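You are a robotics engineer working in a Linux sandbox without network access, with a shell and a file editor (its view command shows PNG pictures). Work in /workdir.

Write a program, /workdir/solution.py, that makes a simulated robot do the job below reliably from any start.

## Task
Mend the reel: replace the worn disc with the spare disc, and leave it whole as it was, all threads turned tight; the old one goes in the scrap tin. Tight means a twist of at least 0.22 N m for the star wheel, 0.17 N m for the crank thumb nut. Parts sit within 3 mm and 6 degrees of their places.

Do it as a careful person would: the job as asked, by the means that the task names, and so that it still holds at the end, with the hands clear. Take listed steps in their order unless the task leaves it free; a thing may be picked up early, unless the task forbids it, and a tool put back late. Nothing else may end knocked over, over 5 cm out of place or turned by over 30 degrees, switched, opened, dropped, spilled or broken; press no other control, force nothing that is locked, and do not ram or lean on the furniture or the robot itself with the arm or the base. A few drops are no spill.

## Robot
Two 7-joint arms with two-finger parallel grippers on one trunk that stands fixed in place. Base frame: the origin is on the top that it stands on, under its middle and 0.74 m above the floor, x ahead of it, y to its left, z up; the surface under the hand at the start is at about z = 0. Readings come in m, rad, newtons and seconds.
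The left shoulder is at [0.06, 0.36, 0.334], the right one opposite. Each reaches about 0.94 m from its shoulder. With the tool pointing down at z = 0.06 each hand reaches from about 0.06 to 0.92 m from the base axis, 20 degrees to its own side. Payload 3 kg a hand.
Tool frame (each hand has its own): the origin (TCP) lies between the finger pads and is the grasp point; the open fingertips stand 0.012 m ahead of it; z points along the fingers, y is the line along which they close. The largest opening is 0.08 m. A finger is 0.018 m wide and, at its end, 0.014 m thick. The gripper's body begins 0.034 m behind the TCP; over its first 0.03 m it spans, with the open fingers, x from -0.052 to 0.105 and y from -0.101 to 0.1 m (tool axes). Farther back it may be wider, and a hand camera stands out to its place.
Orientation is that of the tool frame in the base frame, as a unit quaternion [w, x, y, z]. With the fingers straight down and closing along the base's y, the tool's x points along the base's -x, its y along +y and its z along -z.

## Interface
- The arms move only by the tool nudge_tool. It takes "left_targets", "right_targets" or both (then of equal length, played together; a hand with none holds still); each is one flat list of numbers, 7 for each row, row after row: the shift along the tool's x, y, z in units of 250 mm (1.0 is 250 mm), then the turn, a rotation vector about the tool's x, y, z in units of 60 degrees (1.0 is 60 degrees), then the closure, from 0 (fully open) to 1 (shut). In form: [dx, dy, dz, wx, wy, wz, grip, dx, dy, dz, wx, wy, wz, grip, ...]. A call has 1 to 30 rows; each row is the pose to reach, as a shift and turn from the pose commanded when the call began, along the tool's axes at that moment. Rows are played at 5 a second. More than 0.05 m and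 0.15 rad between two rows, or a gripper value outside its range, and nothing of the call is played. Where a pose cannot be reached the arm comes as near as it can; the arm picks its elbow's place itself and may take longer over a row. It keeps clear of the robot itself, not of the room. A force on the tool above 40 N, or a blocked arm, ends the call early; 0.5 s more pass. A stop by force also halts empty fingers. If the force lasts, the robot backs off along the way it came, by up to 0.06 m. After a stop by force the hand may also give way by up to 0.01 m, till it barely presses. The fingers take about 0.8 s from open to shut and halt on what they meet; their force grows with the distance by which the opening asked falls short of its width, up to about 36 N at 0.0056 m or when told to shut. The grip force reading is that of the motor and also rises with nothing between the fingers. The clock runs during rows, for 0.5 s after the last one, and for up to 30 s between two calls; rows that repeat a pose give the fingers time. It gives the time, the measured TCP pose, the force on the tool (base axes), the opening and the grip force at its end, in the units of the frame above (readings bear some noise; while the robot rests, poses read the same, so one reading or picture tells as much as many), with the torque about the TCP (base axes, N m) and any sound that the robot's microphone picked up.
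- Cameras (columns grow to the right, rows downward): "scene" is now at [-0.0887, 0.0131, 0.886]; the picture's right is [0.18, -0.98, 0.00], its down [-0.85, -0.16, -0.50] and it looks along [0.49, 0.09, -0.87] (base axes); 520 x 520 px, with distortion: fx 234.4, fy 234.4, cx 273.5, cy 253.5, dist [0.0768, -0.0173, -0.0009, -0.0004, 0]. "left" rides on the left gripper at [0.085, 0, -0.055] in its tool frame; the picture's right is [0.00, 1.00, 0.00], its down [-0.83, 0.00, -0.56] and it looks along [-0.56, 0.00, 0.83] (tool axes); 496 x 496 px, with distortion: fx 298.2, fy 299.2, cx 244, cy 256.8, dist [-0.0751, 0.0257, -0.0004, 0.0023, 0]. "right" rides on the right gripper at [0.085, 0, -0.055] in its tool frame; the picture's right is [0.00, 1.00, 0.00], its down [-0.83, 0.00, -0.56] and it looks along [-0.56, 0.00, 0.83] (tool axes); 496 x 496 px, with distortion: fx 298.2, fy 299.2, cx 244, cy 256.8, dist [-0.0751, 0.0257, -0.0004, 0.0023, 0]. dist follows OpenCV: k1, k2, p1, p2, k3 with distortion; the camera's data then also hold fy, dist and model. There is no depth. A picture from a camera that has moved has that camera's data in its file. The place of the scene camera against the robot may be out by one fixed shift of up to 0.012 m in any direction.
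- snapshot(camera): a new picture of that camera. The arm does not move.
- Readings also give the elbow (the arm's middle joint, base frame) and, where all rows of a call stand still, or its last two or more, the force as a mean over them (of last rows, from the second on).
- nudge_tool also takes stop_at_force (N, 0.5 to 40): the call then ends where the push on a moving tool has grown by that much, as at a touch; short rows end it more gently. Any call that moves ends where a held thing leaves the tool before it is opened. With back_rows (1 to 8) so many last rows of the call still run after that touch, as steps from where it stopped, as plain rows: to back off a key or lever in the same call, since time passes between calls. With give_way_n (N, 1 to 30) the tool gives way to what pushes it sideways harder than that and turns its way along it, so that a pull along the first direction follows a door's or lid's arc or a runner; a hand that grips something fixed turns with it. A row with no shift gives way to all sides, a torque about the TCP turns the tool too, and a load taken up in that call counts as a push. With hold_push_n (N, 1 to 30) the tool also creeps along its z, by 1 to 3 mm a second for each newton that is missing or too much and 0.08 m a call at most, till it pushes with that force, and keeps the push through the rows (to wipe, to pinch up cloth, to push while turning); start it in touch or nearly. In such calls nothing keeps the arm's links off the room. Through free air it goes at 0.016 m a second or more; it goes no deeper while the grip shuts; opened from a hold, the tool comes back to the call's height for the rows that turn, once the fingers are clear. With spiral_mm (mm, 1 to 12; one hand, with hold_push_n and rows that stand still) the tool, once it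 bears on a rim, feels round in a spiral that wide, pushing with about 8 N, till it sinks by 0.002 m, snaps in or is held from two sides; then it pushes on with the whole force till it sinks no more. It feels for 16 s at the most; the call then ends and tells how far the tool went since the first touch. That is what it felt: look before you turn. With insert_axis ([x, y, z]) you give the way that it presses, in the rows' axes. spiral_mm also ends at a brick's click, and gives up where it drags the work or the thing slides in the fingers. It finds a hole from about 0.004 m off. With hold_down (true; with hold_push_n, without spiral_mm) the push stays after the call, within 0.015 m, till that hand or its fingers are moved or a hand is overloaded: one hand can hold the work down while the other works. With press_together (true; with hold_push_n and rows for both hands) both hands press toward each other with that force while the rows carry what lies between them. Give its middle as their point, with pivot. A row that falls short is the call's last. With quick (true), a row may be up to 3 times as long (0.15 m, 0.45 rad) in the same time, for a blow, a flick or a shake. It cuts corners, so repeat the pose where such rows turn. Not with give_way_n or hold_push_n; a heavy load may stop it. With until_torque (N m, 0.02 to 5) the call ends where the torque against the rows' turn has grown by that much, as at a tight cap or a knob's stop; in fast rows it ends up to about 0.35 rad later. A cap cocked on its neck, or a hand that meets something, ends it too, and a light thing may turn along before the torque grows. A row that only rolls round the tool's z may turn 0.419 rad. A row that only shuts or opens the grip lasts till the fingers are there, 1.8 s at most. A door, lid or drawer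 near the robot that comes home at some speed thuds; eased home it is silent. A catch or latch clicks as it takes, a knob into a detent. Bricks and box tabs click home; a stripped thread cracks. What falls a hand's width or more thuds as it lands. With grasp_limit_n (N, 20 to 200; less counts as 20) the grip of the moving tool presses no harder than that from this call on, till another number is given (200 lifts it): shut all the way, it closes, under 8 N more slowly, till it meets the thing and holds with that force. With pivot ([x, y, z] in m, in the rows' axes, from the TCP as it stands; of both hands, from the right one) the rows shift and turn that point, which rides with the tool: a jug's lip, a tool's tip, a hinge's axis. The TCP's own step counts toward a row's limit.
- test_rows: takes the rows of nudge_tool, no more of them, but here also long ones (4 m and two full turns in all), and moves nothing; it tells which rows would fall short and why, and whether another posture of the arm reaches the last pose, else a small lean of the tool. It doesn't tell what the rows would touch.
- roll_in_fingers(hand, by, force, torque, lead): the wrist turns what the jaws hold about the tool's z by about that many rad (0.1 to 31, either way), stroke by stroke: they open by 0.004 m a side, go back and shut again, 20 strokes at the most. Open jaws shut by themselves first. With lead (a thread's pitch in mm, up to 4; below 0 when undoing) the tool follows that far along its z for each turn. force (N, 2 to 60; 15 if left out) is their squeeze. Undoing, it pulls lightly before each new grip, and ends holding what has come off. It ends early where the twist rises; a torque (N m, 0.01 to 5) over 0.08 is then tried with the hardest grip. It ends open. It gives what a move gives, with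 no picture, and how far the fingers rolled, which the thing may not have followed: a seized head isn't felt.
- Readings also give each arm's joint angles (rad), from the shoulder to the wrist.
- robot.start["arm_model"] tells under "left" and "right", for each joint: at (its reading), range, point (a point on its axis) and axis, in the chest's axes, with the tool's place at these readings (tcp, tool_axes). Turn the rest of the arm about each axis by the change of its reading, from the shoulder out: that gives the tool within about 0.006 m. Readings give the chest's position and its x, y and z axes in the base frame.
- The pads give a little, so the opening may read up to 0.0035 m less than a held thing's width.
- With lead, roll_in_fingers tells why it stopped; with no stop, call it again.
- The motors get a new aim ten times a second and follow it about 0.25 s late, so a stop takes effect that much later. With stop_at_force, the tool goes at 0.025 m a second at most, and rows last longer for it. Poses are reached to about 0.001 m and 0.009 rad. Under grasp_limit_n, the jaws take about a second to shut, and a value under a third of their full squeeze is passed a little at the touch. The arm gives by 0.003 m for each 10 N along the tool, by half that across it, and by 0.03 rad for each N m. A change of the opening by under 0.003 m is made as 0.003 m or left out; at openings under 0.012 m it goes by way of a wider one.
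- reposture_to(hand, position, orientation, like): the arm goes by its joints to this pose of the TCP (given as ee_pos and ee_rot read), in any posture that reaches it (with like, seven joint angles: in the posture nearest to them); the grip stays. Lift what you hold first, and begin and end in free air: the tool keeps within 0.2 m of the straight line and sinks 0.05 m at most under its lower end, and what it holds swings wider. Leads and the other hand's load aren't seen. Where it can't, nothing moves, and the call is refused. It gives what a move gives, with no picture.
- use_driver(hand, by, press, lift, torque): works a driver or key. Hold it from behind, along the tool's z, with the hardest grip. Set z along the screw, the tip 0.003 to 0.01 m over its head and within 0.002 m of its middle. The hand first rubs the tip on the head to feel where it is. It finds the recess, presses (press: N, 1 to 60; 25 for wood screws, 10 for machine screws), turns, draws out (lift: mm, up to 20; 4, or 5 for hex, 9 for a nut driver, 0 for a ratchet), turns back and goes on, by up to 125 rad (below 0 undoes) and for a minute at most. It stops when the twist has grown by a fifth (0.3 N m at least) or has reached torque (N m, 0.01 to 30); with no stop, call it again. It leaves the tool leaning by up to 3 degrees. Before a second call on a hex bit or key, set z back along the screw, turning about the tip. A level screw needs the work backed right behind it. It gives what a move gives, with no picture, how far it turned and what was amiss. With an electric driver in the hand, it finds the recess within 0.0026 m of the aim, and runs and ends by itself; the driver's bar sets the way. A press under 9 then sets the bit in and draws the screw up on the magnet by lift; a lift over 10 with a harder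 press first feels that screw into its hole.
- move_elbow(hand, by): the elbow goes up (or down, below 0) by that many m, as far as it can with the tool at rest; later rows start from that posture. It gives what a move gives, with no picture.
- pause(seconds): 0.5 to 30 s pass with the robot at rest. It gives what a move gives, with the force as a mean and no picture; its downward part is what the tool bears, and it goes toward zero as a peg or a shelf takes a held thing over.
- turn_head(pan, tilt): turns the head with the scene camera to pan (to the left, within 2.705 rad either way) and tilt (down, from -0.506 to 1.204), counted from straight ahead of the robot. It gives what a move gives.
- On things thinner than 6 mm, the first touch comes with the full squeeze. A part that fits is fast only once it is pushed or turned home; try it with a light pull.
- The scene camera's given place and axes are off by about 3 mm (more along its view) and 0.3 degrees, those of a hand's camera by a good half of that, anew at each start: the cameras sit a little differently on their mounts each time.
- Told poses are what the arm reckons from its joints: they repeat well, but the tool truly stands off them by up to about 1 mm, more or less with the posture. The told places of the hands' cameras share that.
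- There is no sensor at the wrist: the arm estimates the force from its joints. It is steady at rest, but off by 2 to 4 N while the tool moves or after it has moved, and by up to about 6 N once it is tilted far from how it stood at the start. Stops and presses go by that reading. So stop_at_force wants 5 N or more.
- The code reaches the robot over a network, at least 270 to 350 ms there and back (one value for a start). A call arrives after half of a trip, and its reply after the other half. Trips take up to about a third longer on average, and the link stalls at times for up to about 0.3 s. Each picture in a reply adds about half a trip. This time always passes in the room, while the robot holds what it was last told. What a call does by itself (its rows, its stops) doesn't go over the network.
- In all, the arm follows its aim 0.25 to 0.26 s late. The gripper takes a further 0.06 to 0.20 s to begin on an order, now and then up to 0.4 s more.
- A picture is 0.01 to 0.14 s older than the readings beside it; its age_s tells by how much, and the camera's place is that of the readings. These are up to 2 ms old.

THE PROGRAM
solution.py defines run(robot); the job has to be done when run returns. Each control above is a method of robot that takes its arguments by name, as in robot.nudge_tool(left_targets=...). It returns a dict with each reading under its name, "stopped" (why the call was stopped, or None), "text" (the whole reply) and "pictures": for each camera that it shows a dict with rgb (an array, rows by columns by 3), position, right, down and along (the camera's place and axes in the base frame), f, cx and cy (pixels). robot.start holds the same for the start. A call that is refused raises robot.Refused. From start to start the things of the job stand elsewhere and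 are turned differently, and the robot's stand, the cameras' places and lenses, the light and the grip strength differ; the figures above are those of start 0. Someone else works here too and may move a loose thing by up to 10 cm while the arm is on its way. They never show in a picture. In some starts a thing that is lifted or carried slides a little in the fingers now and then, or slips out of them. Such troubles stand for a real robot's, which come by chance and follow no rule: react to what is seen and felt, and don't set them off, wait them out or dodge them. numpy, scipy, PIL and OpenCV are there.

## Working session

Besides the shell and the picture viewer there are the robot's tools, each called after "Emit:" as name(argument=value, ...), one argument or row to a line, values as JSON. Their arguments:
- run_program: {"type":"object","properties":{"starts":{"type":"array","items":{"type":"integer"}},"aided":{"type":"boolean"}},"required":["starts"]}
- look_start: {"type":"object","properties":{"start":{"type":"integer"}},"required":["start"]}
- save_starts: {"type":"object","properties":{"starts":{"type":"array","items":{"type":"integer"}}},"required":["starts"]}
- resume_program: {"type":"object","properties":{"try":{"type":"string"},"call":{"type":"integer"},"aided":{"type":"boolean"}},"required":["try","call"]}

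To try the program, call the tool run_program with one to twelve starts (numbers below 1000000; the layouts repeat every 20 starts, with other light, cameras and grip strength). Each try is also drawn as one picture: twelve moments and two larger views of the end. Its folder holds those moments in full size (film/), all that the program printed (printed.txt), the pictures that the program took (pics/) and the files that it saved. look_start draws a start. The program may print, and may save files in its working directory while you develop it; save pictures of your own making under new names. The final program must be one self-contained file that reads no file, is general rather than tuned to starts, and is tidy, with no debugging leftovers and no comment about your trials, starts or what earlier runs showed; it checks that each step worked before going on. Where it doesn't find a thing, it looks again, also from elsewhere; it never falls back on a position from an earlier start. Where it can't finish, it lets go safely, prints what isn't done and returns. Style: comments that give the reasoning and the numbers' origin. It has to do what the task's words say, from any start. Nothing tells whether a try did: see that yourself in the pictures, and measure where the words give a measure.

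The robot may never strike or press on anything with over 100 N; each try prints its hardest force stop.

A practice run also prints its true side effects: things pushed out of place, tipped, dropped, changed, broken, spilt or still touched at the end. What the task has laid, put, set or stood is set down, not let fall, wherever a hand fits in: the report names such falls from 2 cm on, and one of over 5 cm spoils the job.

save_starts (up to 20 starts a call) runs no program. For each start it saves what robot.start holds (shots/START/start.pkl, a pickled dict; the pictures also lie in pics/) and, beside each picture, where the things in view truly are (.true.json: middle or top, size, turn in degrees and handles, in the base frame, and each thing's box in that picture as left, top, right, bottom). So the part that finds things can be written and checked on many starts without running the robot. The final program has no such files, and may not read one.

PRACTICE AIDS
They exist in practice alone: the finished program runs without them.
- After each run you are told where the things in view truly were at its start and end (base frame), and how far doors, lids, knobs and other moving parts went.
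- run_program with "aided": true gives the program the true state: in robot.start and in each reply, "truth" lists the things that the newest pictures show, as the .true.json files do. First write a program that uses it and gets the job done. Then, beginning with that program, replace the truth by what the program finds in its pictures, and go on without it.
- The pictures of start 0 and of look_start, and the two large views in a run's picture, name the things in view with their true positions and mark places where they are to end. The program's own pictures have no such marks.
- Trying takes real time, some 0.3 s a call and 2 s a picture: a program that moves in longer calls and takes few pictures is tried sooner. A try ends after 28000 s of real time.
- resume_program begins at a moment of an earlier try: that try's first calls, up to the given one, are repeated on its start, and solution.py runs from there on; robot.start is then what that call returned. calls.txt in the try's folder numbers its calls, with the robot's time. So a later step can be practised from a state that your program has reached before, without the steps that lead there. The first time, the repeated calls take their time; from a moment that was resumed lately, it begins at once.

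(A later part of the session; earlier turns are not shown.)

```bash
cd /workdir && wc -l src/* && cat src/a_head.py src/b_arm.py
```

```text
  159 src/a_head.py
  166 src/b_arm.py
  208 src/c_room.py
  281 src/d_see.py
  620 src/e_job.py
 1434 total
"""Mend the trolling reel: swap the worn drag disc for the spare and build the reel up again.

The stack on the shaft is, from the top: thumb nut, crank, star wheel, sleeve, cover, pressure
plate, worn disc. The right hand takes these off one by one and stands them on the bench, lays the
worn disc in the tin, and puts the spare disc and the others back in reverse order.

Lengths are in m and angles in degrees, except in the outline models, which are drawn in mm.
"""
from collections import Counter
from copy import copy
from dataclasses import dataclass
from itertools import islice
from operator import itemgetter

import cv2
import numpy as np
from scipy.spatial.transform import Rotation

MM = 0.001
UP = np.array([0.0, 0.0, 1.0])


class Trouble(Exception):
    """A step did not work; the text says which."""


class Lost(Trouble):
    """The part in the hand has left the fingers, or is stuck where they must leave it."""


def spin(angle):
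    """Rotation about the vertical, counter-clockwise from above."""
    return Rotation.from_euler('z', angle, degrees=True).as_matrix()


def wrap(angle, period=360.0):
    return (angle + period / 2) % period - period / 2


def bearing(v):
    return float(np.degrees(np.arctan2(v[1], v[0])))


def hand_axes(heading, tilt=0.0):
    """Tool axes with the camera on the side `heading`, the fingers leaning `tilt` that way."""
    lean = Rotation.from_euler('y', tilt, degrees=True).as_matrix()
    return spin(heading) @ np.diag([1.0, -1.0, -1.0]) @ lean


def heading_of(axes):
    return bearing(axes[:, 1]) + 90.0


def circle(x, y, radius, count=24):
    a = np.arange(count) * 2 * np.pi / count
    return np.c_[x + radius * np.cos(a), y + radius * np.sin(a)]


def box(x0, x1, y0, y1):
    return np.array([[x0, y0], [x1, y0], [x1, y1], [x0, y1]], float)


# ---------------------------------------------------------------------------------------------
# The things. Sizes and heights are measured on the reel; its frame has the origin on the bench
# under the shaft, x toward the crank's knob and y toward the black foot.

STUD_TOP = 0.176    # tip of the shaft
HOVER = 0.34        # travel height: the leaflet's 0.265, the load, and 0.05 that a swing may sink
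TIN_FLOOR = 0.004
TIN_OPENING = 0.054
CAMERA = np.array([0.085, 0.0, -0.055])   # in tool axes
CAMERA_TILT = 34.0  # the lean at which it looks straight down
ANY_HEADING = range(0, 360, 30)
# The palm would meet the tip of the shaft before upright fingers reach the lowest four parts.
# Leaning this much it passes the shaft by 20 mm and still clears the bench.
LEAN = 45.0
OTHER_LEANS = (0, 15, 30, -12)      # for tight places on the bench


@dataclass(frozen=True, eq=False)
class Thing:
    name: str
    solids: list            # (footprint in mm, top in mm), for keeping clear of it
    seat: float = 0.0       # height of its underside on the reel
    width: float = 0.0      # what the jaws read on it
    opening: float = 0.0    # jaws while passing it
    hold: float = 0.0       # height of the pads' middle over its underside
    tilt: float = 0.0       # lean of the hand that fits it
    aside: float = 0.0      # its axis lies this far along the jaws' line from their middle
    period: float = 0.0     # it looks the same after this turn; 0 for round things
    twist: float = 0.0      # its direction less the hand's heading when gripped

    def anchor(self, tilt):
        """Middle of the underside, in tool axes, when well gripped. The pads' middle is 3 mm
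        ahead of the TCP."""
        return np.array([0.0, self.aside, 3 * MM]) + hand_axes(0, tilt).T @ (-self.hold * UP)


def round_solid(radius, top):
    return [(circle(0, 0, radius), top)]


# Upright pads reach 9 mm below their middle and leaning ones 12.8 mm, so each `hold` leaves 1 to
# 3 mm to whatever the part rests on.
NUT = Thing('thumb nut', round_solid(13, 16), 0.169, 0.024, 0.033, 0.012)
CRANK = Thing('crank', [(box(-41, 66, -11, 11), 23), (circle(55, 0, 11), 38)],
              0.161, 0.022, 0.036, 0.0105, period=360)
# One pad takes an arm's tip (28 mm out) and the other sits in the notch opposite (18 mm out).
# That grip locks by its shape, whereas a grip on two tips slides off under torque.
STAR = Thing('star wheel', round_solid(29, 11), 0.149, 0.045, 0.076, 0.0105,
             aside=-4.4 * MM, period=72, twist=-90)
SLEEVE = Thing('sleeve', round_solid(9, 16), 0.133, 0.017, 0.032, 0.012)
COVER = Thing('cover', round_solid(28, 36), 0.097, 0.055, 0.070, 0.015, LEAN)
PLATE = Thing('pressure plate', round_solid(23, 16), 0.105, 0.045, 0.060, 0.0138, LEAN)
WORN = Thing('worn disc', round_solid(23, 9), 0.096, 0.045, 0.060, 0.0138, LEAN)
SPARE = Thing('spare disc', round_solid(23, 9), 0.096, 0.045, 0.060, 0.0138, LEAN)
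STACK = (NUT, CRANK, STAR, SLEEVE, COVER, PLATE, WORN)
REBUILD = (SPARE, PLATE, COVER, SLEEVE, STAR, CRANK, NUT)


@dataclass(frozen=True)
class Thread:
    start: float    # height of the part's underside where the thread takes it
    length: float   # turn from there to the seat; both threads are right-handed
    sweep: float    # turn of one stroke
    tight: float    # twist that the task asks for, N m
    aim: float      # twist to be read: readings scatter by 0.07 N m, a mean of three by 0.04


# Round the nut the fingers have 36 degrees either way between the crank's knob and counterweight.
# The star's stroke is three of its five arms, so that every grip is the same.
THREADS = {NUT: Thread(0.174, 1900, 72, 0.17, 0.28), STAR: Thread(0.157, 2300, 216, 0.22, 0.34)}

REEL = Thing('reel', [(box(-75, 75, -45, 117), 14), (circle(0, 18, 54), 89),
                      (box(-45, 45, 60, 100), 92), (circle(0, 0, 26), 96), (circle(0, 0, 6), 176)],
             period=360)
TIN = Thing('scrap tin', [(box(x0, x1, y0, y1), 28) for x0, x1, y0, y1 in (
    (-55, 55, -45, -42), (-55, 55, 42, 45), (-55, -52, -45, 45), (52, 55, -45, 45))], period=180)
# The leaflet is an A3 sheet that leans back on a prop: 193 mm deep, its top edge 265 mm high.
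LEAFLET = Thing('leaflet', [(box(-212, 212, y, 98), min(268, 2 * (y + 108))) for y in range(-98, 36, 7)],
                period=360)


@dataclass
class Place:
    """Where a thing is: the middle of its underside, and its direction."""
    at: np.ndarray
    yaw: float = 0.0


@dataclass
class Held:
    """What the hand carries: its underside in tool axes, its direction against the heading."""
    part: Thing
    anchor: np.ndarray
    twist: float
    tilt: float


# ---------------------------------------------------------------------------------------------
# Moving the arm

class Arm:
    """One arm. Rows count from the pose last commanded, which the robot does not tell, and under
    load that is not the measured one; so it is kept here, as `p` and `axes`."""

    def __init__(self, robot, side):
        self.robot, self.side, self.reply = robot, side, robot.start
        self.p, self.axes = self.measured()
        self.grip = 0.0
        model = robot.start['arm_model'][side]
        chest = np.array(robot.start['chest position'])
        self.rest = np.array(model['at'])
        self.limits = np.array(model['range'])
        self.joints = np.array(model['point']) + chest
        self.hinges = np.array(model['axis']) / np.linalg.norm(model['axis'], axis=1)[:, None]
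        self.rest_tcp = np.array(model['tcp']) + chest
        self.rest_axes = Rotation.from_matrix(np.array(model['tool_axes']).T).as_matrix()

    def read(self, name):
        return self.reply[f'{self.side}_{name}']

    def measured(self):
        w, x, y, z = self.read('ee_rot')
        return np.array(self.read('ee_pos')), Rotation.from_quat([x, y, z, w]).as_matrix()

    def catch_up(self):
        """After a stop, the robot goes on from the measured pose."""
        self.p, self.axes = self.measured()
        if 'left the tool' in (self.reply['stopped'] or ''):
            raise Lost('a part slipped out of the fingers')

    def forward(self, angles):
        """TCP, tool axes, and a point on and the direction of each joint's axis."""
        turn, shift, points, hinges = np.eye(3), np.zeros(3), [], []
        for joint, hinge, angle in zip(self.joints, self.hinges, angles - self.rest):
            points.append(turn @ joint + shift)
            hinges.append(turn @ hinge)
            step = cv2.Rodrigues(hinges[-1] * angle)[0]
            turn, shift = step @ turn, step @ (shift - points[-1]) + points[-1]
        return turn @ self.rest_tcp + shift, turn @ self.rest_axes, np.array(points), np.array(hinges)

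    def easy_heading(self, p):
        """The heading at which the last joint is in the middle of its range."""
        return bearing(p - self.joints[0]) + 225.0

    def posture(self, p, axes, angles=None):
        """Elbow-up joint angles for a pose, 0.15 rad inside their limits; None if there are none."""
        low, high = self.limits[:, 0] + 0.15, self.limits[:, 1] - 0.15
        if angles is None:
            roll = self.limits[6].mean() - np.radians(wrap(heading_of(axes) - self.easy_heading(p)))
            angles = np.array([np.radians(bearing(p - self.joints[0])), 0.1, 0, 2.1, 0, 1.0, roll])
        for step in range(40):
            tcp, now, points, hinges = self.forward(angles)
            miss = np.r_[p - tcp, 0.3 * cv2.Rodrigues(axes @ now.T)[0].ravel()]
            jacobian = np.r_[np.cross(hinges, tcp - points).T, 0.3 * hinges.T]
            inverse = jacobian.T @ np.linalg.inv(jacobian @ jacobian.T + 1e-4 * np.eye(6))
            change = inverse @ miss
            if step < 28:
                # The spare freedom keeps the elbow over the arm and the joints off their limits.
                wish = 0.5 * (np.maximum(0, low + 0.3 - angles) - np.maximum(0, angles - high + 0.3))
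                wish[2] -= 0.3 * angles[2]
                change += wish - inverse @ jacobian @ wish
            angles = np.clip(angles + change * min(1, 0.4 / (np.abs(change).max() + 1e-9)), low, high)
        # Nothing is known of the room beside the robot, so the arm stays within its stand's width.
        inside = points[:, 1].min() > self.joints[0, 1] - 0.09
        return angles if inside and np.linalg.norm(miss) < 0.5 * MM else None

    def rows(self, poses):
        return [float(v) for p, axes, grip in poses for v in np.r_[
            self.axes.T @ (p - self.p) / 0.25,
            Rotation.from_matrix(self.axes.T @ axes).as_rotvec() / (np.pi / 3), grip]]

    def play(self, poses, **options):
        """Go through (TCP, axes, grip) poses; False if one of the options ended that early."""
        for first in range(0, len(poses), 30):
            batch = poses[first:first + 30]
            self.reply = self.robot.nudge_tool(**{f'{self.side}_targets': self.rows(batch)}, **options)
            goal, axes, self.grip = batch[-1]
            stop = self.reply['stopped']
            if not stop:
                self.p, self.axes = goal, axes
                if np.linalg.norm(self.measured()[0] - goal) > 0.008:
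                    self.catch_up()
                    raise Trouble('the arm fell short of a pose')
                continue
            if "row's line" in stop:
                way = (goal - self.p) / (np.linalg.norm(goal - self.p) + 1e-9)
                self.p = self.p + way * (way @ (self.measured()[0] - self.p))
            else:
                self.catch_up()
            if not options or 'limit' in stop or 'blocked' in stop:
                raise Trouble(f'the arm was {stop}')
            return False
        return True

    def line(self, p, step):
        count = max(1, int(np.ceil(np.linalg.norm(p - self.p) / step)))
        return [(self.p + (p - self.p) * i / count, self.axes, self.grip) for i in range(1, count + 1)]

    def move(self, p):
        """Straight through free air. The arm lags by a row, so the last one is given twice."""
        poses = self.line(p, 0.04)
        self.play(poses + poses[-1:])

    def steer(self, p, axes):
        """A short move with a turn about the vertical."""
        turn = wrap(heading_of(axes) - heading_of(self.axes))
        count = int(max(abs(turn) / 8, np.linalg.norm(p - self.p) / 0.04)) + 1
        poses = [(self.p + (p - self.p) * i / count, spin(turn * i / count) @ self.axes, self.grip)
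                 for i in range(1, count + 1)]
        self.play(poses + poses[-1:])

    def feel(self, z, force=5.0):
        """Straight up or down to height z; False if something was met on the way."""
        return self.play(self.line(np.r_[self.p[:2], z], 4 * MM), stop_at_force=force)

    def spiral(self, way):
        """Feel round on a ledge, pushing lightly up or down, till the held part gets past it."""
        self.reply = self.robot.nudge_tool(
            **{f'{self.side}_targets': self.rows([(self.p, self.axes, self.grip)] * 2)},
            hold_push_n=6, spiral_mm=3, insert_axis=(self.axes.T @ way).tolist())
        self.catch_up()

    def rise(self, z):
        if self.p[2] < z - MM:
            self.move(np.r_[self.p[:2], z])

    def jaws(self, opening):
        self.play([(self.p, self.axes, 1 - opening / 0.08)])
        return self.read('opening')

    def swing(self, p, axes, angles):
        """To a pose by the joints. This also ends any drift of the elbow and of the kept pose."""
        x, y, z, w = Rotation.from_matrix(axes).as_quat().tolist()
        try:
            self.reply = self.robot.reposture_to(
                hand=self.side, position=p.tolist(), orientation=[w, x, y, z], like=angles.tolist())
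        except self.robot.Refused:
            return False
        if self.reply['stopped'] or np.linalg.norm(self.measured()[0] - p) > 0.005:
            self.catch_up()
            return False
        self.p, self.axes = p, axes
        return True

    def can_reach(self, p):
        """Whether the way straight to p is clear of the robot's own body and limits."""
        rows = self.rows(self.line(p, 0.04))
        return 'every row is in reach' in self.robot.test_rows(**{f'{self.side}_targets': rows})['text']

    def roll(self, angle):
        """Round the tool's own upright axis, where rows may be 24 degrees."""
        count = int(np.ceil(abs(angle) / 23))
        return [(self.p, spin(angle * i / count) @ self.axes, self.grip) for i in range(1, count + 1)]

    def orbit(self, centre, angle, climb):
        """Round an upright thread through `centre`; rows that also shift may turn 8.6 degrees."""
        poses = []
        for a in np.linspace(0, angle, int(np.ceil(abs(angle) / 8)) + 1)[1:]:
            p = centre + spin(a) @ (self.p - centre) + UP * climb * a / angle
            poses.append((p, spin(a) @ self.axes, self.grip))
        return poses
```

```bash
cd /workdir && cat src/c_room.py
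```

```text
# ---------------------------------------------------------------------------------------------
# Keeping clear of things

def block(xs, ys, zs, step):
    """Points on the faces of a box given in mm."""
    grid = np.stack(np.meshgrid(*[np.linspace(a, b, int(np.ceil((b - a) / step)) + 1)
                                  for a, b in (xs, ys, zs)]), -1).reshape(-1, 3)
    return grid[((grid == grid.min(0)) | (grid == grid.max(0))).any(1)] * MM


# The gripper's body in tool axes, from its data sheet and from pictures of it: palm, motor
# housing, box, camera with its bracket, and wrist.
BODY = np.vstack([block((-21, 21), (-102, 102), (-64, -34), 10),
                  block((-33, 33), (-102, 102), (-105, -64), 14),
                  block((-53, -28), (-35, 35), (-86, -47), 10),
                  block((74, 114), (-24, 24), (-86, -49), 10),
                  block((30, 80), (-24, 24), (-90, -68), 12),
                  block((-46, 46), (-46, 46), (-200, -105), 16)])


def hand_points(opening):
    """The hand in tool axes. A finger is 14 mm thick at the pad and stands 26 mm out higher up."""
    finger = []
    for z in np.arange(12, -37, -4.0):
        out = np.interp(-z, [4, 25], [14.5, 26])
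        finger += [(x, y, z) for x in (-9.5, -3, 3, 9.5) for y in np.linspace(0, out, 5)]
    finger = np.array(finger) * MM + [0, opening / 2, 0]
    return np.vstack([finger, finger * [1, -1, 1], BODY])


def footprints(thing, place):
    return [(outline * MM @ spin(place.yaw)[:2, :2].T + place.at[:2], place.at[2] + top * MM)
            for outline, top in thing.solids]


class HeightMap:
    """The height of whatever stands on the bench, grown by a margin. The hand comes down from
    above, so a pose that is over the map has a clear way to it as well."""
    CELL, CORNER, SIZE = 2 * MM, np.array([-0.3, -0.8]), 800
    # The robot's post and the feet of its two arms, with the left arm's shoulder.
    ROBOT = [(circle(0, 0, 0.06), 1.0), (circle(0.06, 0.36, 0.14), 0.45), (circle(0.06, -0.36, 0.12), 0.2)]

    def __init__(self, places, margin):
        self.top = np.full((self.SIZE, self.SIZE), -1.0, np.float32)
        solids = self.ROBOT + [s for thing, place in places.items() for s in footprints(thing, place)]
        for outline, top in sorted(solids, key=lambda solid: solid[1]):
            cv2.fillPoly(self.top, [self.cells(outline)], float(top + margin / 2))
        across = 2 * round(margin / self.CELL) + 1
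        self.top = cv2.dilate(self.top, cv2.getStructuringElement(cv2.MORPH_ELLIPSE, (across, across)))

    def cells(self, points):
        return np.clip(np.rint((points[..., :2] - self.CORNER) / self.CELL), 0, self.SIZE - 1).astype(np.int32)

    def clears(self, points):
        cells = self.cells(points)
        return bool((points[:, 2] > self.top[cells[:, 1], cells[:, 0]]).all())

    def room(self, spots):
        """Distance from each spot to the nearest thing."""
        cells = self.cells(spots)
        away = cv2.distanceTransform((self.top < 0).astype(np.uint8), cv2.DIST_L2, 5)
        return away[cells[:, 1], cells[:, 0]] * self.CELL


def arm_points(arm, angles):
    """The underside of the wrist and the forearm, as balls of 65 mm radius. The forearm reaches
    the wrist from one side, 70 mm along the sixth joint's axis."""
    _, _, joints, hinges = arm.forward(angles)
    forearm = joints[4] + np.array([(0, 0.07), (-0.06, 0.06), (-0.12, 0.05), (-0.18, 0.03)]) @ hinges[4:6]
    balls = np.vstack([forearm, np.linspace(joints[4], joints[6], 4)])
    shell = np.vstack([np.c_[circle(0, 0, r, 12), np.full(12, -np.sqrt(0.065 ** 2 - r ** 2))]
                       for r in (0.0, 0.035, 0.055, 0.065)])
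    return (balls[:, None] + shell).reshape(-1, 3)


@dataclass
class Approach:
    """A hand pose, the point above it from where the hand comes down, and the joint angles there."""
    p: np.ndarray
    axes: np.ndarray
    above: np.ndarray
    angles: np.ndarray
    ease: float     # rad to the nearest joint limit, less if the hand cannot start from high up


def easiest(ways):
    return sorted(filter(None, ways), key=lambda way: -way.ease)


class Bench:
    """What stands where, and where that leaves room for the hand."""

    def __init__(self, arm):
        self.arm, self.places = arm, {}
        self.crank_yaw = 0.0    # as it was found, and is to be left

    def on_reel(self, part):
        """Whether a part is on the shaft."""
        place = self.places.get(part)
        return bool(place and place.at[2] > 0.09 and np.linalg.norm((place.at - self.places[REEL].at)[:2]) < 0.005)

    def in_tin(self, part):
        place, tin = self.places.get(part), self.places.get(TIN)
        return bool(place and tin and (np.abs((place.at - tin.at) @ spin(tin.yaw)) < [0.045, 0.035, 0.01]).all())

    def heights(self, margin, but=None):
        return HeightMap({t: place for t, place in self.places.items() if t is not but}, margin)

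    def approach(self, heights, at, heading, tilt, anchor, opening):
        """The pose that brings the tool's point `anchor` to `at`, if the hand can come down to it."""
        axes = hand_axes(heading, tilt)
        p = at - axes @ anchor
        if not heights.clears(p + hand_points(opening) @ axes.T):
            return None
        low = self.arm.posture(p, axes)
        if low is None or not heights.clears(arm_points(self.arm, low)):
            return None
        # Near its own foot the arm cannot lift the hand far without throwing the elbow back.
        for z in (HOVER, 0.28, 0.22, 0.16):
            above = np.r_[p[:2], max(p[2], z)]
            high = self.arm.posture(above, axes, low)
            if high is not None:
                play = np.abs(np.array([low, high])[:, :, None] - self.arm.limits).min()
                return Approach(p, axes, above, high, play - (HOVER - z))
        return None

    def clear_swing(self, start, end):
        """Whether the hand, with 15 mm more for a load, passes over everything between two postures."""
        heights, hand = self.heights(0.02), hand_points(0.08)
        for angles in np.linspace(start, end, 25):
            p, axes = self.arm.forward(angles)[:2]
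            if not heights.clears(np.vstack([p + hand @ axes.T - 0.015 * UP, arm_points(self.arm, angles)])):
                return False
        return True

    def twist(self, part):
        """The crank is held with the camera on the knob's side, where it sees its direction best,
        unless the wrist then lacks the 40 degrees either way that the nut needs."""
        if part is CRANK and abs(wrap(self.crank_yaw - self.arm.easy_heading(self.places[REEL].at))) > 115:
            return 180.0
        return part.twist

    def at_reel(self, part, anchor, headings):
        """Ways to hold a part at its seat. The grips are laid out to fit the reel and its stack."""
        heights = HeightMap({t: place for t, place in self.places.items() if t is LEAFLET}, 0.02)
        at = self.places[REEL].at + part.seat * UP
        return easiest(self.approach(heights, at, heading, part.tilt, anchor, part.opening)
                       for heading in headings)

    def grips(self, part, tilt):
        """Ways to take a part from the bench, first those that leave a wide berth."""
        place = self.places[part]
        headings = place.yaw - self.twist(part) + np.arange(0, 360, part.period or 10)
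        for margin, ease in ((0.016, 0.4), (0.005, 0.0)):
            heights = self.heights(margin, but=part)
            ways = easiest(self.approach(heights, place.at, heading, tilt, part.anchor(tilt), part.opening)
                           for heading in headings)
            yield from (way for way in ways if way.ease > ease)

    def spots(self, heights, radius):
        """Free spots, the best first: close to other things so as to save room, but away from the
        tin and the spare disc, round which the leaning hand needs some 0.17 m."""
        # The robot stands square on the top, so that reaches as far to the sides as its two feet,
        # and as far ahead as anything stands on it.
        ahead = max(outline[:, 0].max() for thing, place in self.places.items()
                    for outline, _ in footprints(thing, place))
        grid = np.mgrid[0.18:min(ahead, 0.8) - radius:0.02, -0.36:0.29:0.02].reshape(2, -1).T
        room = heights.room(grid)
        cost = room + 0.3 * np.linalg.norm(grid - self.places[REEL].at[:2], axis=1) + 0.2 * grid[:, 1]
        for thing in (TIN, SPARE):
            if thing in self.places and not self.on_reel(thing):
                cost += 4 * np.maximum(0, 0.17 - np.linalg.norm(grid - self.places[thing].at[:2], axis=1))
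        return [np.r_[grid[i], 0.0] for i in np.argsort(cost) if room[i] > radius + 0.02]

    def parkings(self, held, retake):
        """Ways to stand the held part on the bench so that a hand leaning `retake` can get it again."""
        part = held.part
        for margin, ease in ((0.016, 0.45), (0.007, 0.2)):
            heights = self.heights(margin)

            def best(spot, tilt, anchor):
                ways = easiest(self.approach(heights, spot, heading, tilt, anchor, part.opening)
                               for heading in range(0, 360, 20))
                return [way for way in ways[:1] if way.ease > ease]

            for spot in self.spots(heights, 0.06 if part is CRANK else part.width / 2 + 4 * MM):
                if retake == held.tilt or best(spot, retake, part.anchor(retake)):
                    yield from best(spot, held.tilt, held.anchor)

    def into_tin(self, held):
        """Ways to lay the held disc in the tin. The rim may keep a leaning hand a little above the
        floor; the jaws then open by only 4 mm a side, or they would wedge the tin."""
        tin, heights = self.places[TIN], self.heights(4 * MM)
        for gap, ease in ((0, 0.4), (4, 0.4), (8, 0.4), (0, 0), (4, 0), (8, 0), (12, 0)):
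            ways = easiest(self.approach(heights, tin.at + spin(heading) @ [ahead, 0, TIN_FLOOR + gap * MM],
                                         heading, held.tilt, held.anchor, TIN_OPENING)
                           for heading in tin.yaw + np.arange(0, 360, 10) for ahead in (0, 10 * MM))
            yield from (way for way in ways if way.ease > ease)

    def overlooks(self, at, height):
        """Ways to have the camera look straight down on a point from that height. If there are
        none, it draws back toward a high point in the middle of the arm's reach."""
        heights = self.heights(0.03)
        for eye in np.linspace(np.r_[at[:2], height], (0.45, -0.15, max(height, 0.5)), 7):
            ways = easiest(self.approach(heights, eye, heading, CAMERA_TILT, CAMERA, 0.08) for heading in ANY_HEADING)
            if ways:
                return ways
        return []
```

```bash
cd /workdir && cat src/d_see.py
```

```text
# ---------------------------------------------------------------------------------------------
# Seeing. Steel mirrors whatever is round it and the light changes, so things are found by their
# outlines. Each is drawn as a few convex bodies, given by their corners.

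def level(outline, z):
    return np.c_[outline, np.full(len(outline), z)] * MM


def mark(outline, z):
    """A line on a face; it is drawn a hair above it, so that the face does not hide it."""
    return [level(outline, z + 0.2)]


def prism(outline, bottom, top):
    return [np.vstack([level(outline, bottom), level(outline, top)]), level(outline, top + 0.1)]


def ring(radius, x=0, y=0):
    return circle(x, y, radius, 36)


def turned(profile, x=0, y=0):
    """A body from the lathe, by its (radius, height) pairs."""
    return [np.vstack([level(ring(radius, x, y), z) for radius, z in profile])]


def rounded(x, y, radius):
    return cv2.convexHull(np.vstack([circle(a, b, radius) for a, b in
                                     box(radius - x, x - radius, radius - y, y - radius)]).astype(np.float32))[:, 0]


def mirrored(half):
    return np.array(half + [(x, -y) for x, y in half[::-1] if y], float)


NUT_SHAPE = turned([(11.5, 0), (13, 11.5), (11.5, 14), (7, 16)])
SHAPES = {
    NUT: NUT_SHAPE,
    CRANK: prism(mirrored([(-41, 0), (-34, 9), (-6, 11), (9, 11), (61, 7), (65, 0)]), 0, 8.7)
    + mark(box(-3.5, 3.5, -3.5, 3.5), 8.7)
    + turned([(9.7, 9), (9.7, 18.5), (6, 23)], -31) + mark(ring(6, -31), 23)
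    + turned([(8.5, 9), (10.5, 26), (9.3, 36), (6.5, 39)], 52.8),
    STAR: [body @ spin(a).T for a in range(0, 360, 72)
           for body in prism(mirrored([(8, 5), (26, 3), (27, 1.5)]), 0, 9)]
    + prism(ring(11.5), 0, 11) + mark(ring(5.3), 11),
    SLEEVE: prism(ring(8.5), 0, 16) + mark(ring(5.3), 16),
    COVER: prism(ring(27.5), 0, 25.5) + prism(ring(12.5), 25.5, 36.5) + mark(ring(5.3), 36.5),
    PLATE: prism(ring(22.8), 0, 7.3) + prism(ring(10.3), 7.3, 16) + mark(ring(5.3), 16),
    WORN: prism(ring(22.8), 0, 8.8) + mark(ring(5.5), 8.8),
    SPARE: prism(ring(22.6), 0, 9.2) + mark(ring(5.5), 9.2),
    TIN: mark(rounded(54, 44, 10), 27),
    REEL: mark(box(-74, 74, -44, 116), 12) + prism(box(-42, 42, 75, 97), 12, 81)
    + prism(ring(51, 0, 16), 20, 89) + [body + NUT.seat * UP for body in NUT_SHAPE],
    LEAFLET: [np.vstack([level(box(-210, 210, -96.5, 96.5), 0), level(box(-210, 210, 56, 58), 265)])],
}
# A finger in tool axes, counted from its pad's face: the pad, and the shank that leans outward.
FINGER = [prism(box(-9, 9, 0, 14), -6, 12)[0],
          np.vstack([level(box(-9, 9, 5, 15), -6), level(box(-10, 10, 16, 29), -34)])]
# The four edges of the black pad that the camera sees against something brighter, end to end.
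PAD_EDGES = MM * np.array([[(6.67, -0.16, 10.89), (7.75, 9.69, 10.17)], [(7.75, 9.69, 10.17), (8.09, 9.46, -5.32)],
                           [(8.59, 8.07, -5.80), (-8.70, 8.08, -5.75)], [(-8.70, 8.08, -5.75), (-9.19, 0.25, -5.32)]])
# The round things have like outlines, so in a search their colour must fit as well: bounds on how
# much brighter, and how much redder, each is than the wood round it (in logarithms).
COLOURS = {SPARE: ((-0.1, 9), (-0.1, 9)), WORN: ((-9, -0.3), (-0.5, 9)), PLATE: ((-0.3, 9), (-9, -0.15)),
           COVER: ((-9, 9), (-9, -0.45)), NUT: ((-9, -0.4), (-0.55, 9)), SLEEVE: ((-9, 9), (0, 9)),
           TIN: ((-9, 9), (-9, -0.25))}
FOUND = 0.25    # an outline scores 0.3 to 0.7 on its thing, and under 0.22 on grain and shadows


def bodies_of(thing, place):
    turn = spin(place.yaw).T
    return [body @ turn + place.at for body in SHAPES[thing]]


def on_both_fingers(points, p, axes, opening):
    return [p + (points + [0, opening / 2, 0]) * [1, side, 1] @ axes.T for side in (-1, 1)]


def doubled_across(ways):
    """What edge_field holds on edges that run these ways."""
    x, y = ways.T
    return np.c_[y * y - x * x, -2 * x * y].astype(np.float32)


def edge_field(tone, faint):
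    """Each edge as its direction doubled, so that dark on bright and bright on dark are alike, and
    scaled to 1 on its crest, so that all count the same if they change by over `faint` a pixel."""
    dx, dy = (np.atleast_3d(cv2.Sobel(tone, cv2.CV_32F, *order)) / 8 for order in ((1, 0), (0, 1)))
    xx, yy, xy = (dx * dx).mean(2), (dy * dy).mean(2), (dx * dy).mean(2)
    return np.dstack([xx - yy, 2 * xy]) / (cv2.dilate(xx + yy, np.ones((5, 5))) + faint ** 2)[..., None]


class View:
    """A picture without its distortion, and the edges in it."""

    def __init__(self, picture, shift=0.0):
        self.eye = np.array(picture['position']) + shift
        self.axes = np.c_[picture['right'], picture['down'], picture['along']]
        self.focus = np.array([picture['f'], picture['fy']])
        self.middle = np.array([picture['cx'], picture['cy']])
        lens = np.r_[np.c_[np.diag(self.focus), self.middle], [[0, 0, 1]]], np.array(picture['dist'], float)
        self.rgb = cv2.undistort(picture['rgb'], *lens)
        self.open = cv2.erode(cv2.undistort(np.ones(self.rgb.shape[:2], np.uint8), *lens), np.ones((5, 5)),
                              borderValue=0)
        # In logarithms, light and colour cast only add a constant.
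        self.tone = np.log(cv2.GaussianBlur(self.rgb.astype(np.float32), (0, 0), 0.9) + 15)
        self.warmth = cv2.GaussianBlur(self.tone[..., 0] - self.tone[..., 2], (0, 0), 0.8)
        self.edges = edge_field(self.tone, 0.025)
        self.warmth_edges = edge_field(self.warmth, 0.03)

    def project(self, points):
        local = (points - self.eye) @ self.axes
        return (local[..., :2] / np.maximum(local[..., 2:], 0.01) * self.focus + self.middle).astype(np.float32)

    def pixel_size(self, point):
        return np.linalg.norm(point - self.eye) / self.focus[0]

    def mask(self, bodies):
        mask = np.zeros_like(self.open)
        for body in bodies:
            if ((body - self.eye) @ self.axes[:, 2]).min() > 0.01:
                cv2.fillConvexPoly(mask, cv2.convexHull(np.rint(self.project(body)).astype(np.int32)), 1)
        return mask

    def without(self, bodies):
        """The same picture with these bodies blanked out."""
        view = copy(self)
        view.open = self.open * (1 - cv2.dilate(self.mask(bodies), np.ones((5, 5))))
        return view

    def colour(self, bodies):
        """How much brighter and redder the bodies are than their surroundings."""
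        inside = self.mask(bodies)
        around = cv2.dilate(inside, np.ones((31, 31))) - cv2.dilate(inside, np.ones((9, 9)))
        return [np.median(image[inside * self.open > 0]) - np.median(image[around * self.open > 0])
                for image in (self.tone.mean(2), self.warmth)]

    def outline(self, bodies, spacing=3.0):
        """Points along the outlines, and their doubled directions in the picture. Seen from above,
        a body hides whatever is within it and not higher."""
        hulls, points, ways, owners = [], [], [], []
        for owner, body in enumerate(bodies):
            pixels = self.project(body)
            order = cv2.convexHull(pixels, returnPoints=False).ravel()
            order = np.r_[order, order[0]]
            sides = np.diff(pixels[order], axis=0)
            lengths = np.linalg.norm(sides, axis=1) + 1e-6
            hulls.append((pixels[order[:-1]], sides / lengths[:, None], body[:, 2].max()))
            run = np.r_[0, np.cumsum(lengths)]
            stops = np.arange(spacing / 2, run[-1], spacing)
            side = np.searchsorted(run, stops) - 1
            # Equal steps in the picture are equal steps in inverse depth.
            depth = (body[order] - self.eye) @ self.axes[:, 2]
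            share = (stops - run[side]) / lengths[side]
            share = share * depth[side] / (share * depth[side] + (1 - share) * depth[side + 1])
            points.append(body[order[side]] + share[:, None] * np.diff(body[order], axis=0)[side])
            ways.append(hulls[-1][1][side])
            owners += [owner] * len(stops)
        points, ways, owners = np.vstack(points), np.vstack(ways), np.array(owners)
        pixels, shown = self.project(points), np.ones(len(points), bool)
        for owner, (corners, sides, top) in enumerate(hulls):
            inward = sides @ [[0, 1], [-1, 0]]
            inside = (pixels @ inward.T - (corners * inward).sum(1)).min(1) > -0.7
            shown &= ~(inside & (points[:, 2] < top + 1e-5) & (owners != owner))
        return points[shown], doubled_across(ways[shown])

    def field(self, thing, blur):
        """The edges to match a thing against, and as a third layer what is in sight. The tin and
        the leaflet are full of lines, but only their outlines part grey from wood."""
        share = {TIN: 1.0, LEAFLET: 0.5}.get(thing, 0.0)
        edges = (share * self.warmth_edges + (1 - share) * self.edges) * self.open[..., None]
        field = np.dstack([edges, self.open])
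        return cv2.GaussianBlur(field, (0, 0), blur) if blur else field


def sample(image, pixels):
    return cv2.remap(image, pixels, None, cv2.INTER_LINEAR)


def steps(reach, step):
    return np.linspace(-reach, reach, 2 * int(np.ceil(reach / step)) + 1)


def radius_of(thing):
    return np.linalg.norm(np.vstack(SHAPES[thing])[:, :2], axis=1).max()


def agreement(field, pixels, doubled, needed):
    """For each row of pixels, how well the edges there run the right way, from -1 to 1. A scrap of
    an outline fits anywhere, so the score falls off if less than the share `needed` is in sight."""
    found = sample(field, pixels)
    return (found[..., :2] * doubled).sum((1, 2)) / np.maximum(found[..., 2].sum(1), needed * len(doubled))


def best_match(view, field, thing, guess, reach, turn, step, needed):
    """Try a grid of places, `step` apart; the best, with its score."""
    shifts = np.array([(x, y, 0) for x in steps(reach, step) for y in steps(reach, step)])
    best = -1.0, guess
    for yaw in guess.yaw + steps(min(turn, thing.period / 2), np.degrees(1.5 * step / radius_of(thing))):
        points, doubled = view.outline(bodies_of(thing, Place(guess.at, yaw)))
        scores = agreement(field, view.project(points + shifts[:, None]), doubled, needed)
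        if scores.max() > best[0]:
            best = float(scores.max()), Place(guess.at + shifts[scores.argmax()], yaw)
    return best


def match(view, thing, guess, reach, turn, needed=0.35):
    """From coarse to fine, each pass within a step and a half of the one before."""
    for blur in (2.0, 1.0, 0.0):
        step = max(blur, 0.3) * view.pixel_size(guess.at)
        score, guess = best_match(view, view.field(thing, blur), thing, guess, reach, turn, step, needed)
        reach, turn = 1.5 * step, np.degrees(2 * step / radius_of(thing))
    return score, guess


def find(view, thing, guess, reach, turn, least=FOUND):
    """The thing's place within `reach` and `turn` of a guess, or None."""
    score, place = match(view, thing, guess, reach, turn)
    return place if score > least else None


def candidates(view, thing, spots, reach):
    """Search for the whole outline round each of these spots; the best few, as (score, place)."""
    field = view.field(thing, 2.0)
    rough = [best_match(view, field, thing, Place(spot), reach, 180, 2 * view.pixel_size(spot), 0.9)
             for spot in spots]
    fine = [match(view, thing, place, 3 * view.pixel_size(place.at), 6, 0.9)
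            for _, place in sorted(rough, key=itemgetter(0), reverse=True)[:5]]
    return sorted(fine, key=itemgetter(0), reverse=True)


def grid(xs, ys, step, z=0.0):
    return np.array([(x, y, z) for x in np.arange(*xs, step) for y in np.arange(*ys, step)])


def blue_spots(view):
    """Where the reel may be: under the three bluest patches of its side plate's width and height."""
    spots = grid((0.14, 0.9375), (-0.45, 0.46), 0.005, 0.089).reshape(160, -1, 3)
    pixels = view.project(spots)
    blue = (np.median(view.warmth) - sample(view.warmth, pixels)) * sample(view.open, pixels)
    blue = cv2.blur(blue, (12, 12))
    for _ in range(3):
        best = spots.reshape(-1, 3)[blue.argmax()]
        yield best * [1, 1, 0]
        blue[np.linalg.norm(spots - best, axis=2) < 0.12] = -1


def find_anywhere(view, thing):
    """The likeliest place of a thing on the part of the bench that is in the picture, or None."""
    if thing is REEL:
        spots, reach = blue_spots(view), 0.04
    elif thing is LEAFLET:
        spots, reach = grid((0.25, 0.9), (-0.4, 0.45), 0.2), 0.1
    else:   # up to 37 degrees from straight down, where little is hidden
        spots, reach = grid((0.12, 0.97), (-0.42, 0.45), 0.06), 0.03
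        spots = spots[np.linalg.norm((spots - view.eye)[:, :2], axis=1) < 0.75 * view.eye[2]]
    # Somewhere in a whole picture a plain outline scores up to 0.37 by chance, an intricate one 0.2.
    least = 0.28 if thing in (REEL, CRANK, STAR) else 0.38
    for score, place in candidates(view, thing, spots, reach):
        if score > least and all(low < value < high for (low, high), value in
                                 zip(COLOURS.get(thing, ()), view.colour(bodies_of(thing, place)))):
            return place
    return None


def camera_shift(view, p, axes, opening):
    """How the camera sits off its told place, in tool axes, judged by where it sees the pads. It
    may be 5 mm off, and this tells it to 0.3 mm. None if the pads do not stand out."""
    along = np.linspace(0.12, 0.88, 10)[:, None, None]
    edges = np.hstack(on_both_fingers(PAD_EDGES[:, 0] * (1 - along) + PAD_EDGES[:, 1] * along, p, axes, opening))
    ways = view.project(edges[-1]) - view.project(edges[0])
    doubled = np.tile(doubled_across(ways / np.linalg.norm(ways, axis=1)[:, None]), (len(along), 1))
    shift = np.zeros(3)
    for reach, step, blur in ((7, 0.6, 2.0), (1.2, 0.2, 1.0), (0.5, 0.1, 0.0)):
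        shifts = shift + np.stack(np.meshgrid(*[steps(reach, step) * MM] * 3), -1).reshape(-1, 3)
        pixels = view.project(edges.reshape(-1, 3) - (shifts @ axes.T)[:, None])
        scores = agreement(view.field(None, blur), pixels, doubled, 1.0)
        shift = shifts[scores.argmax()]
    return shift if scores.max() > 0.45 else None
```

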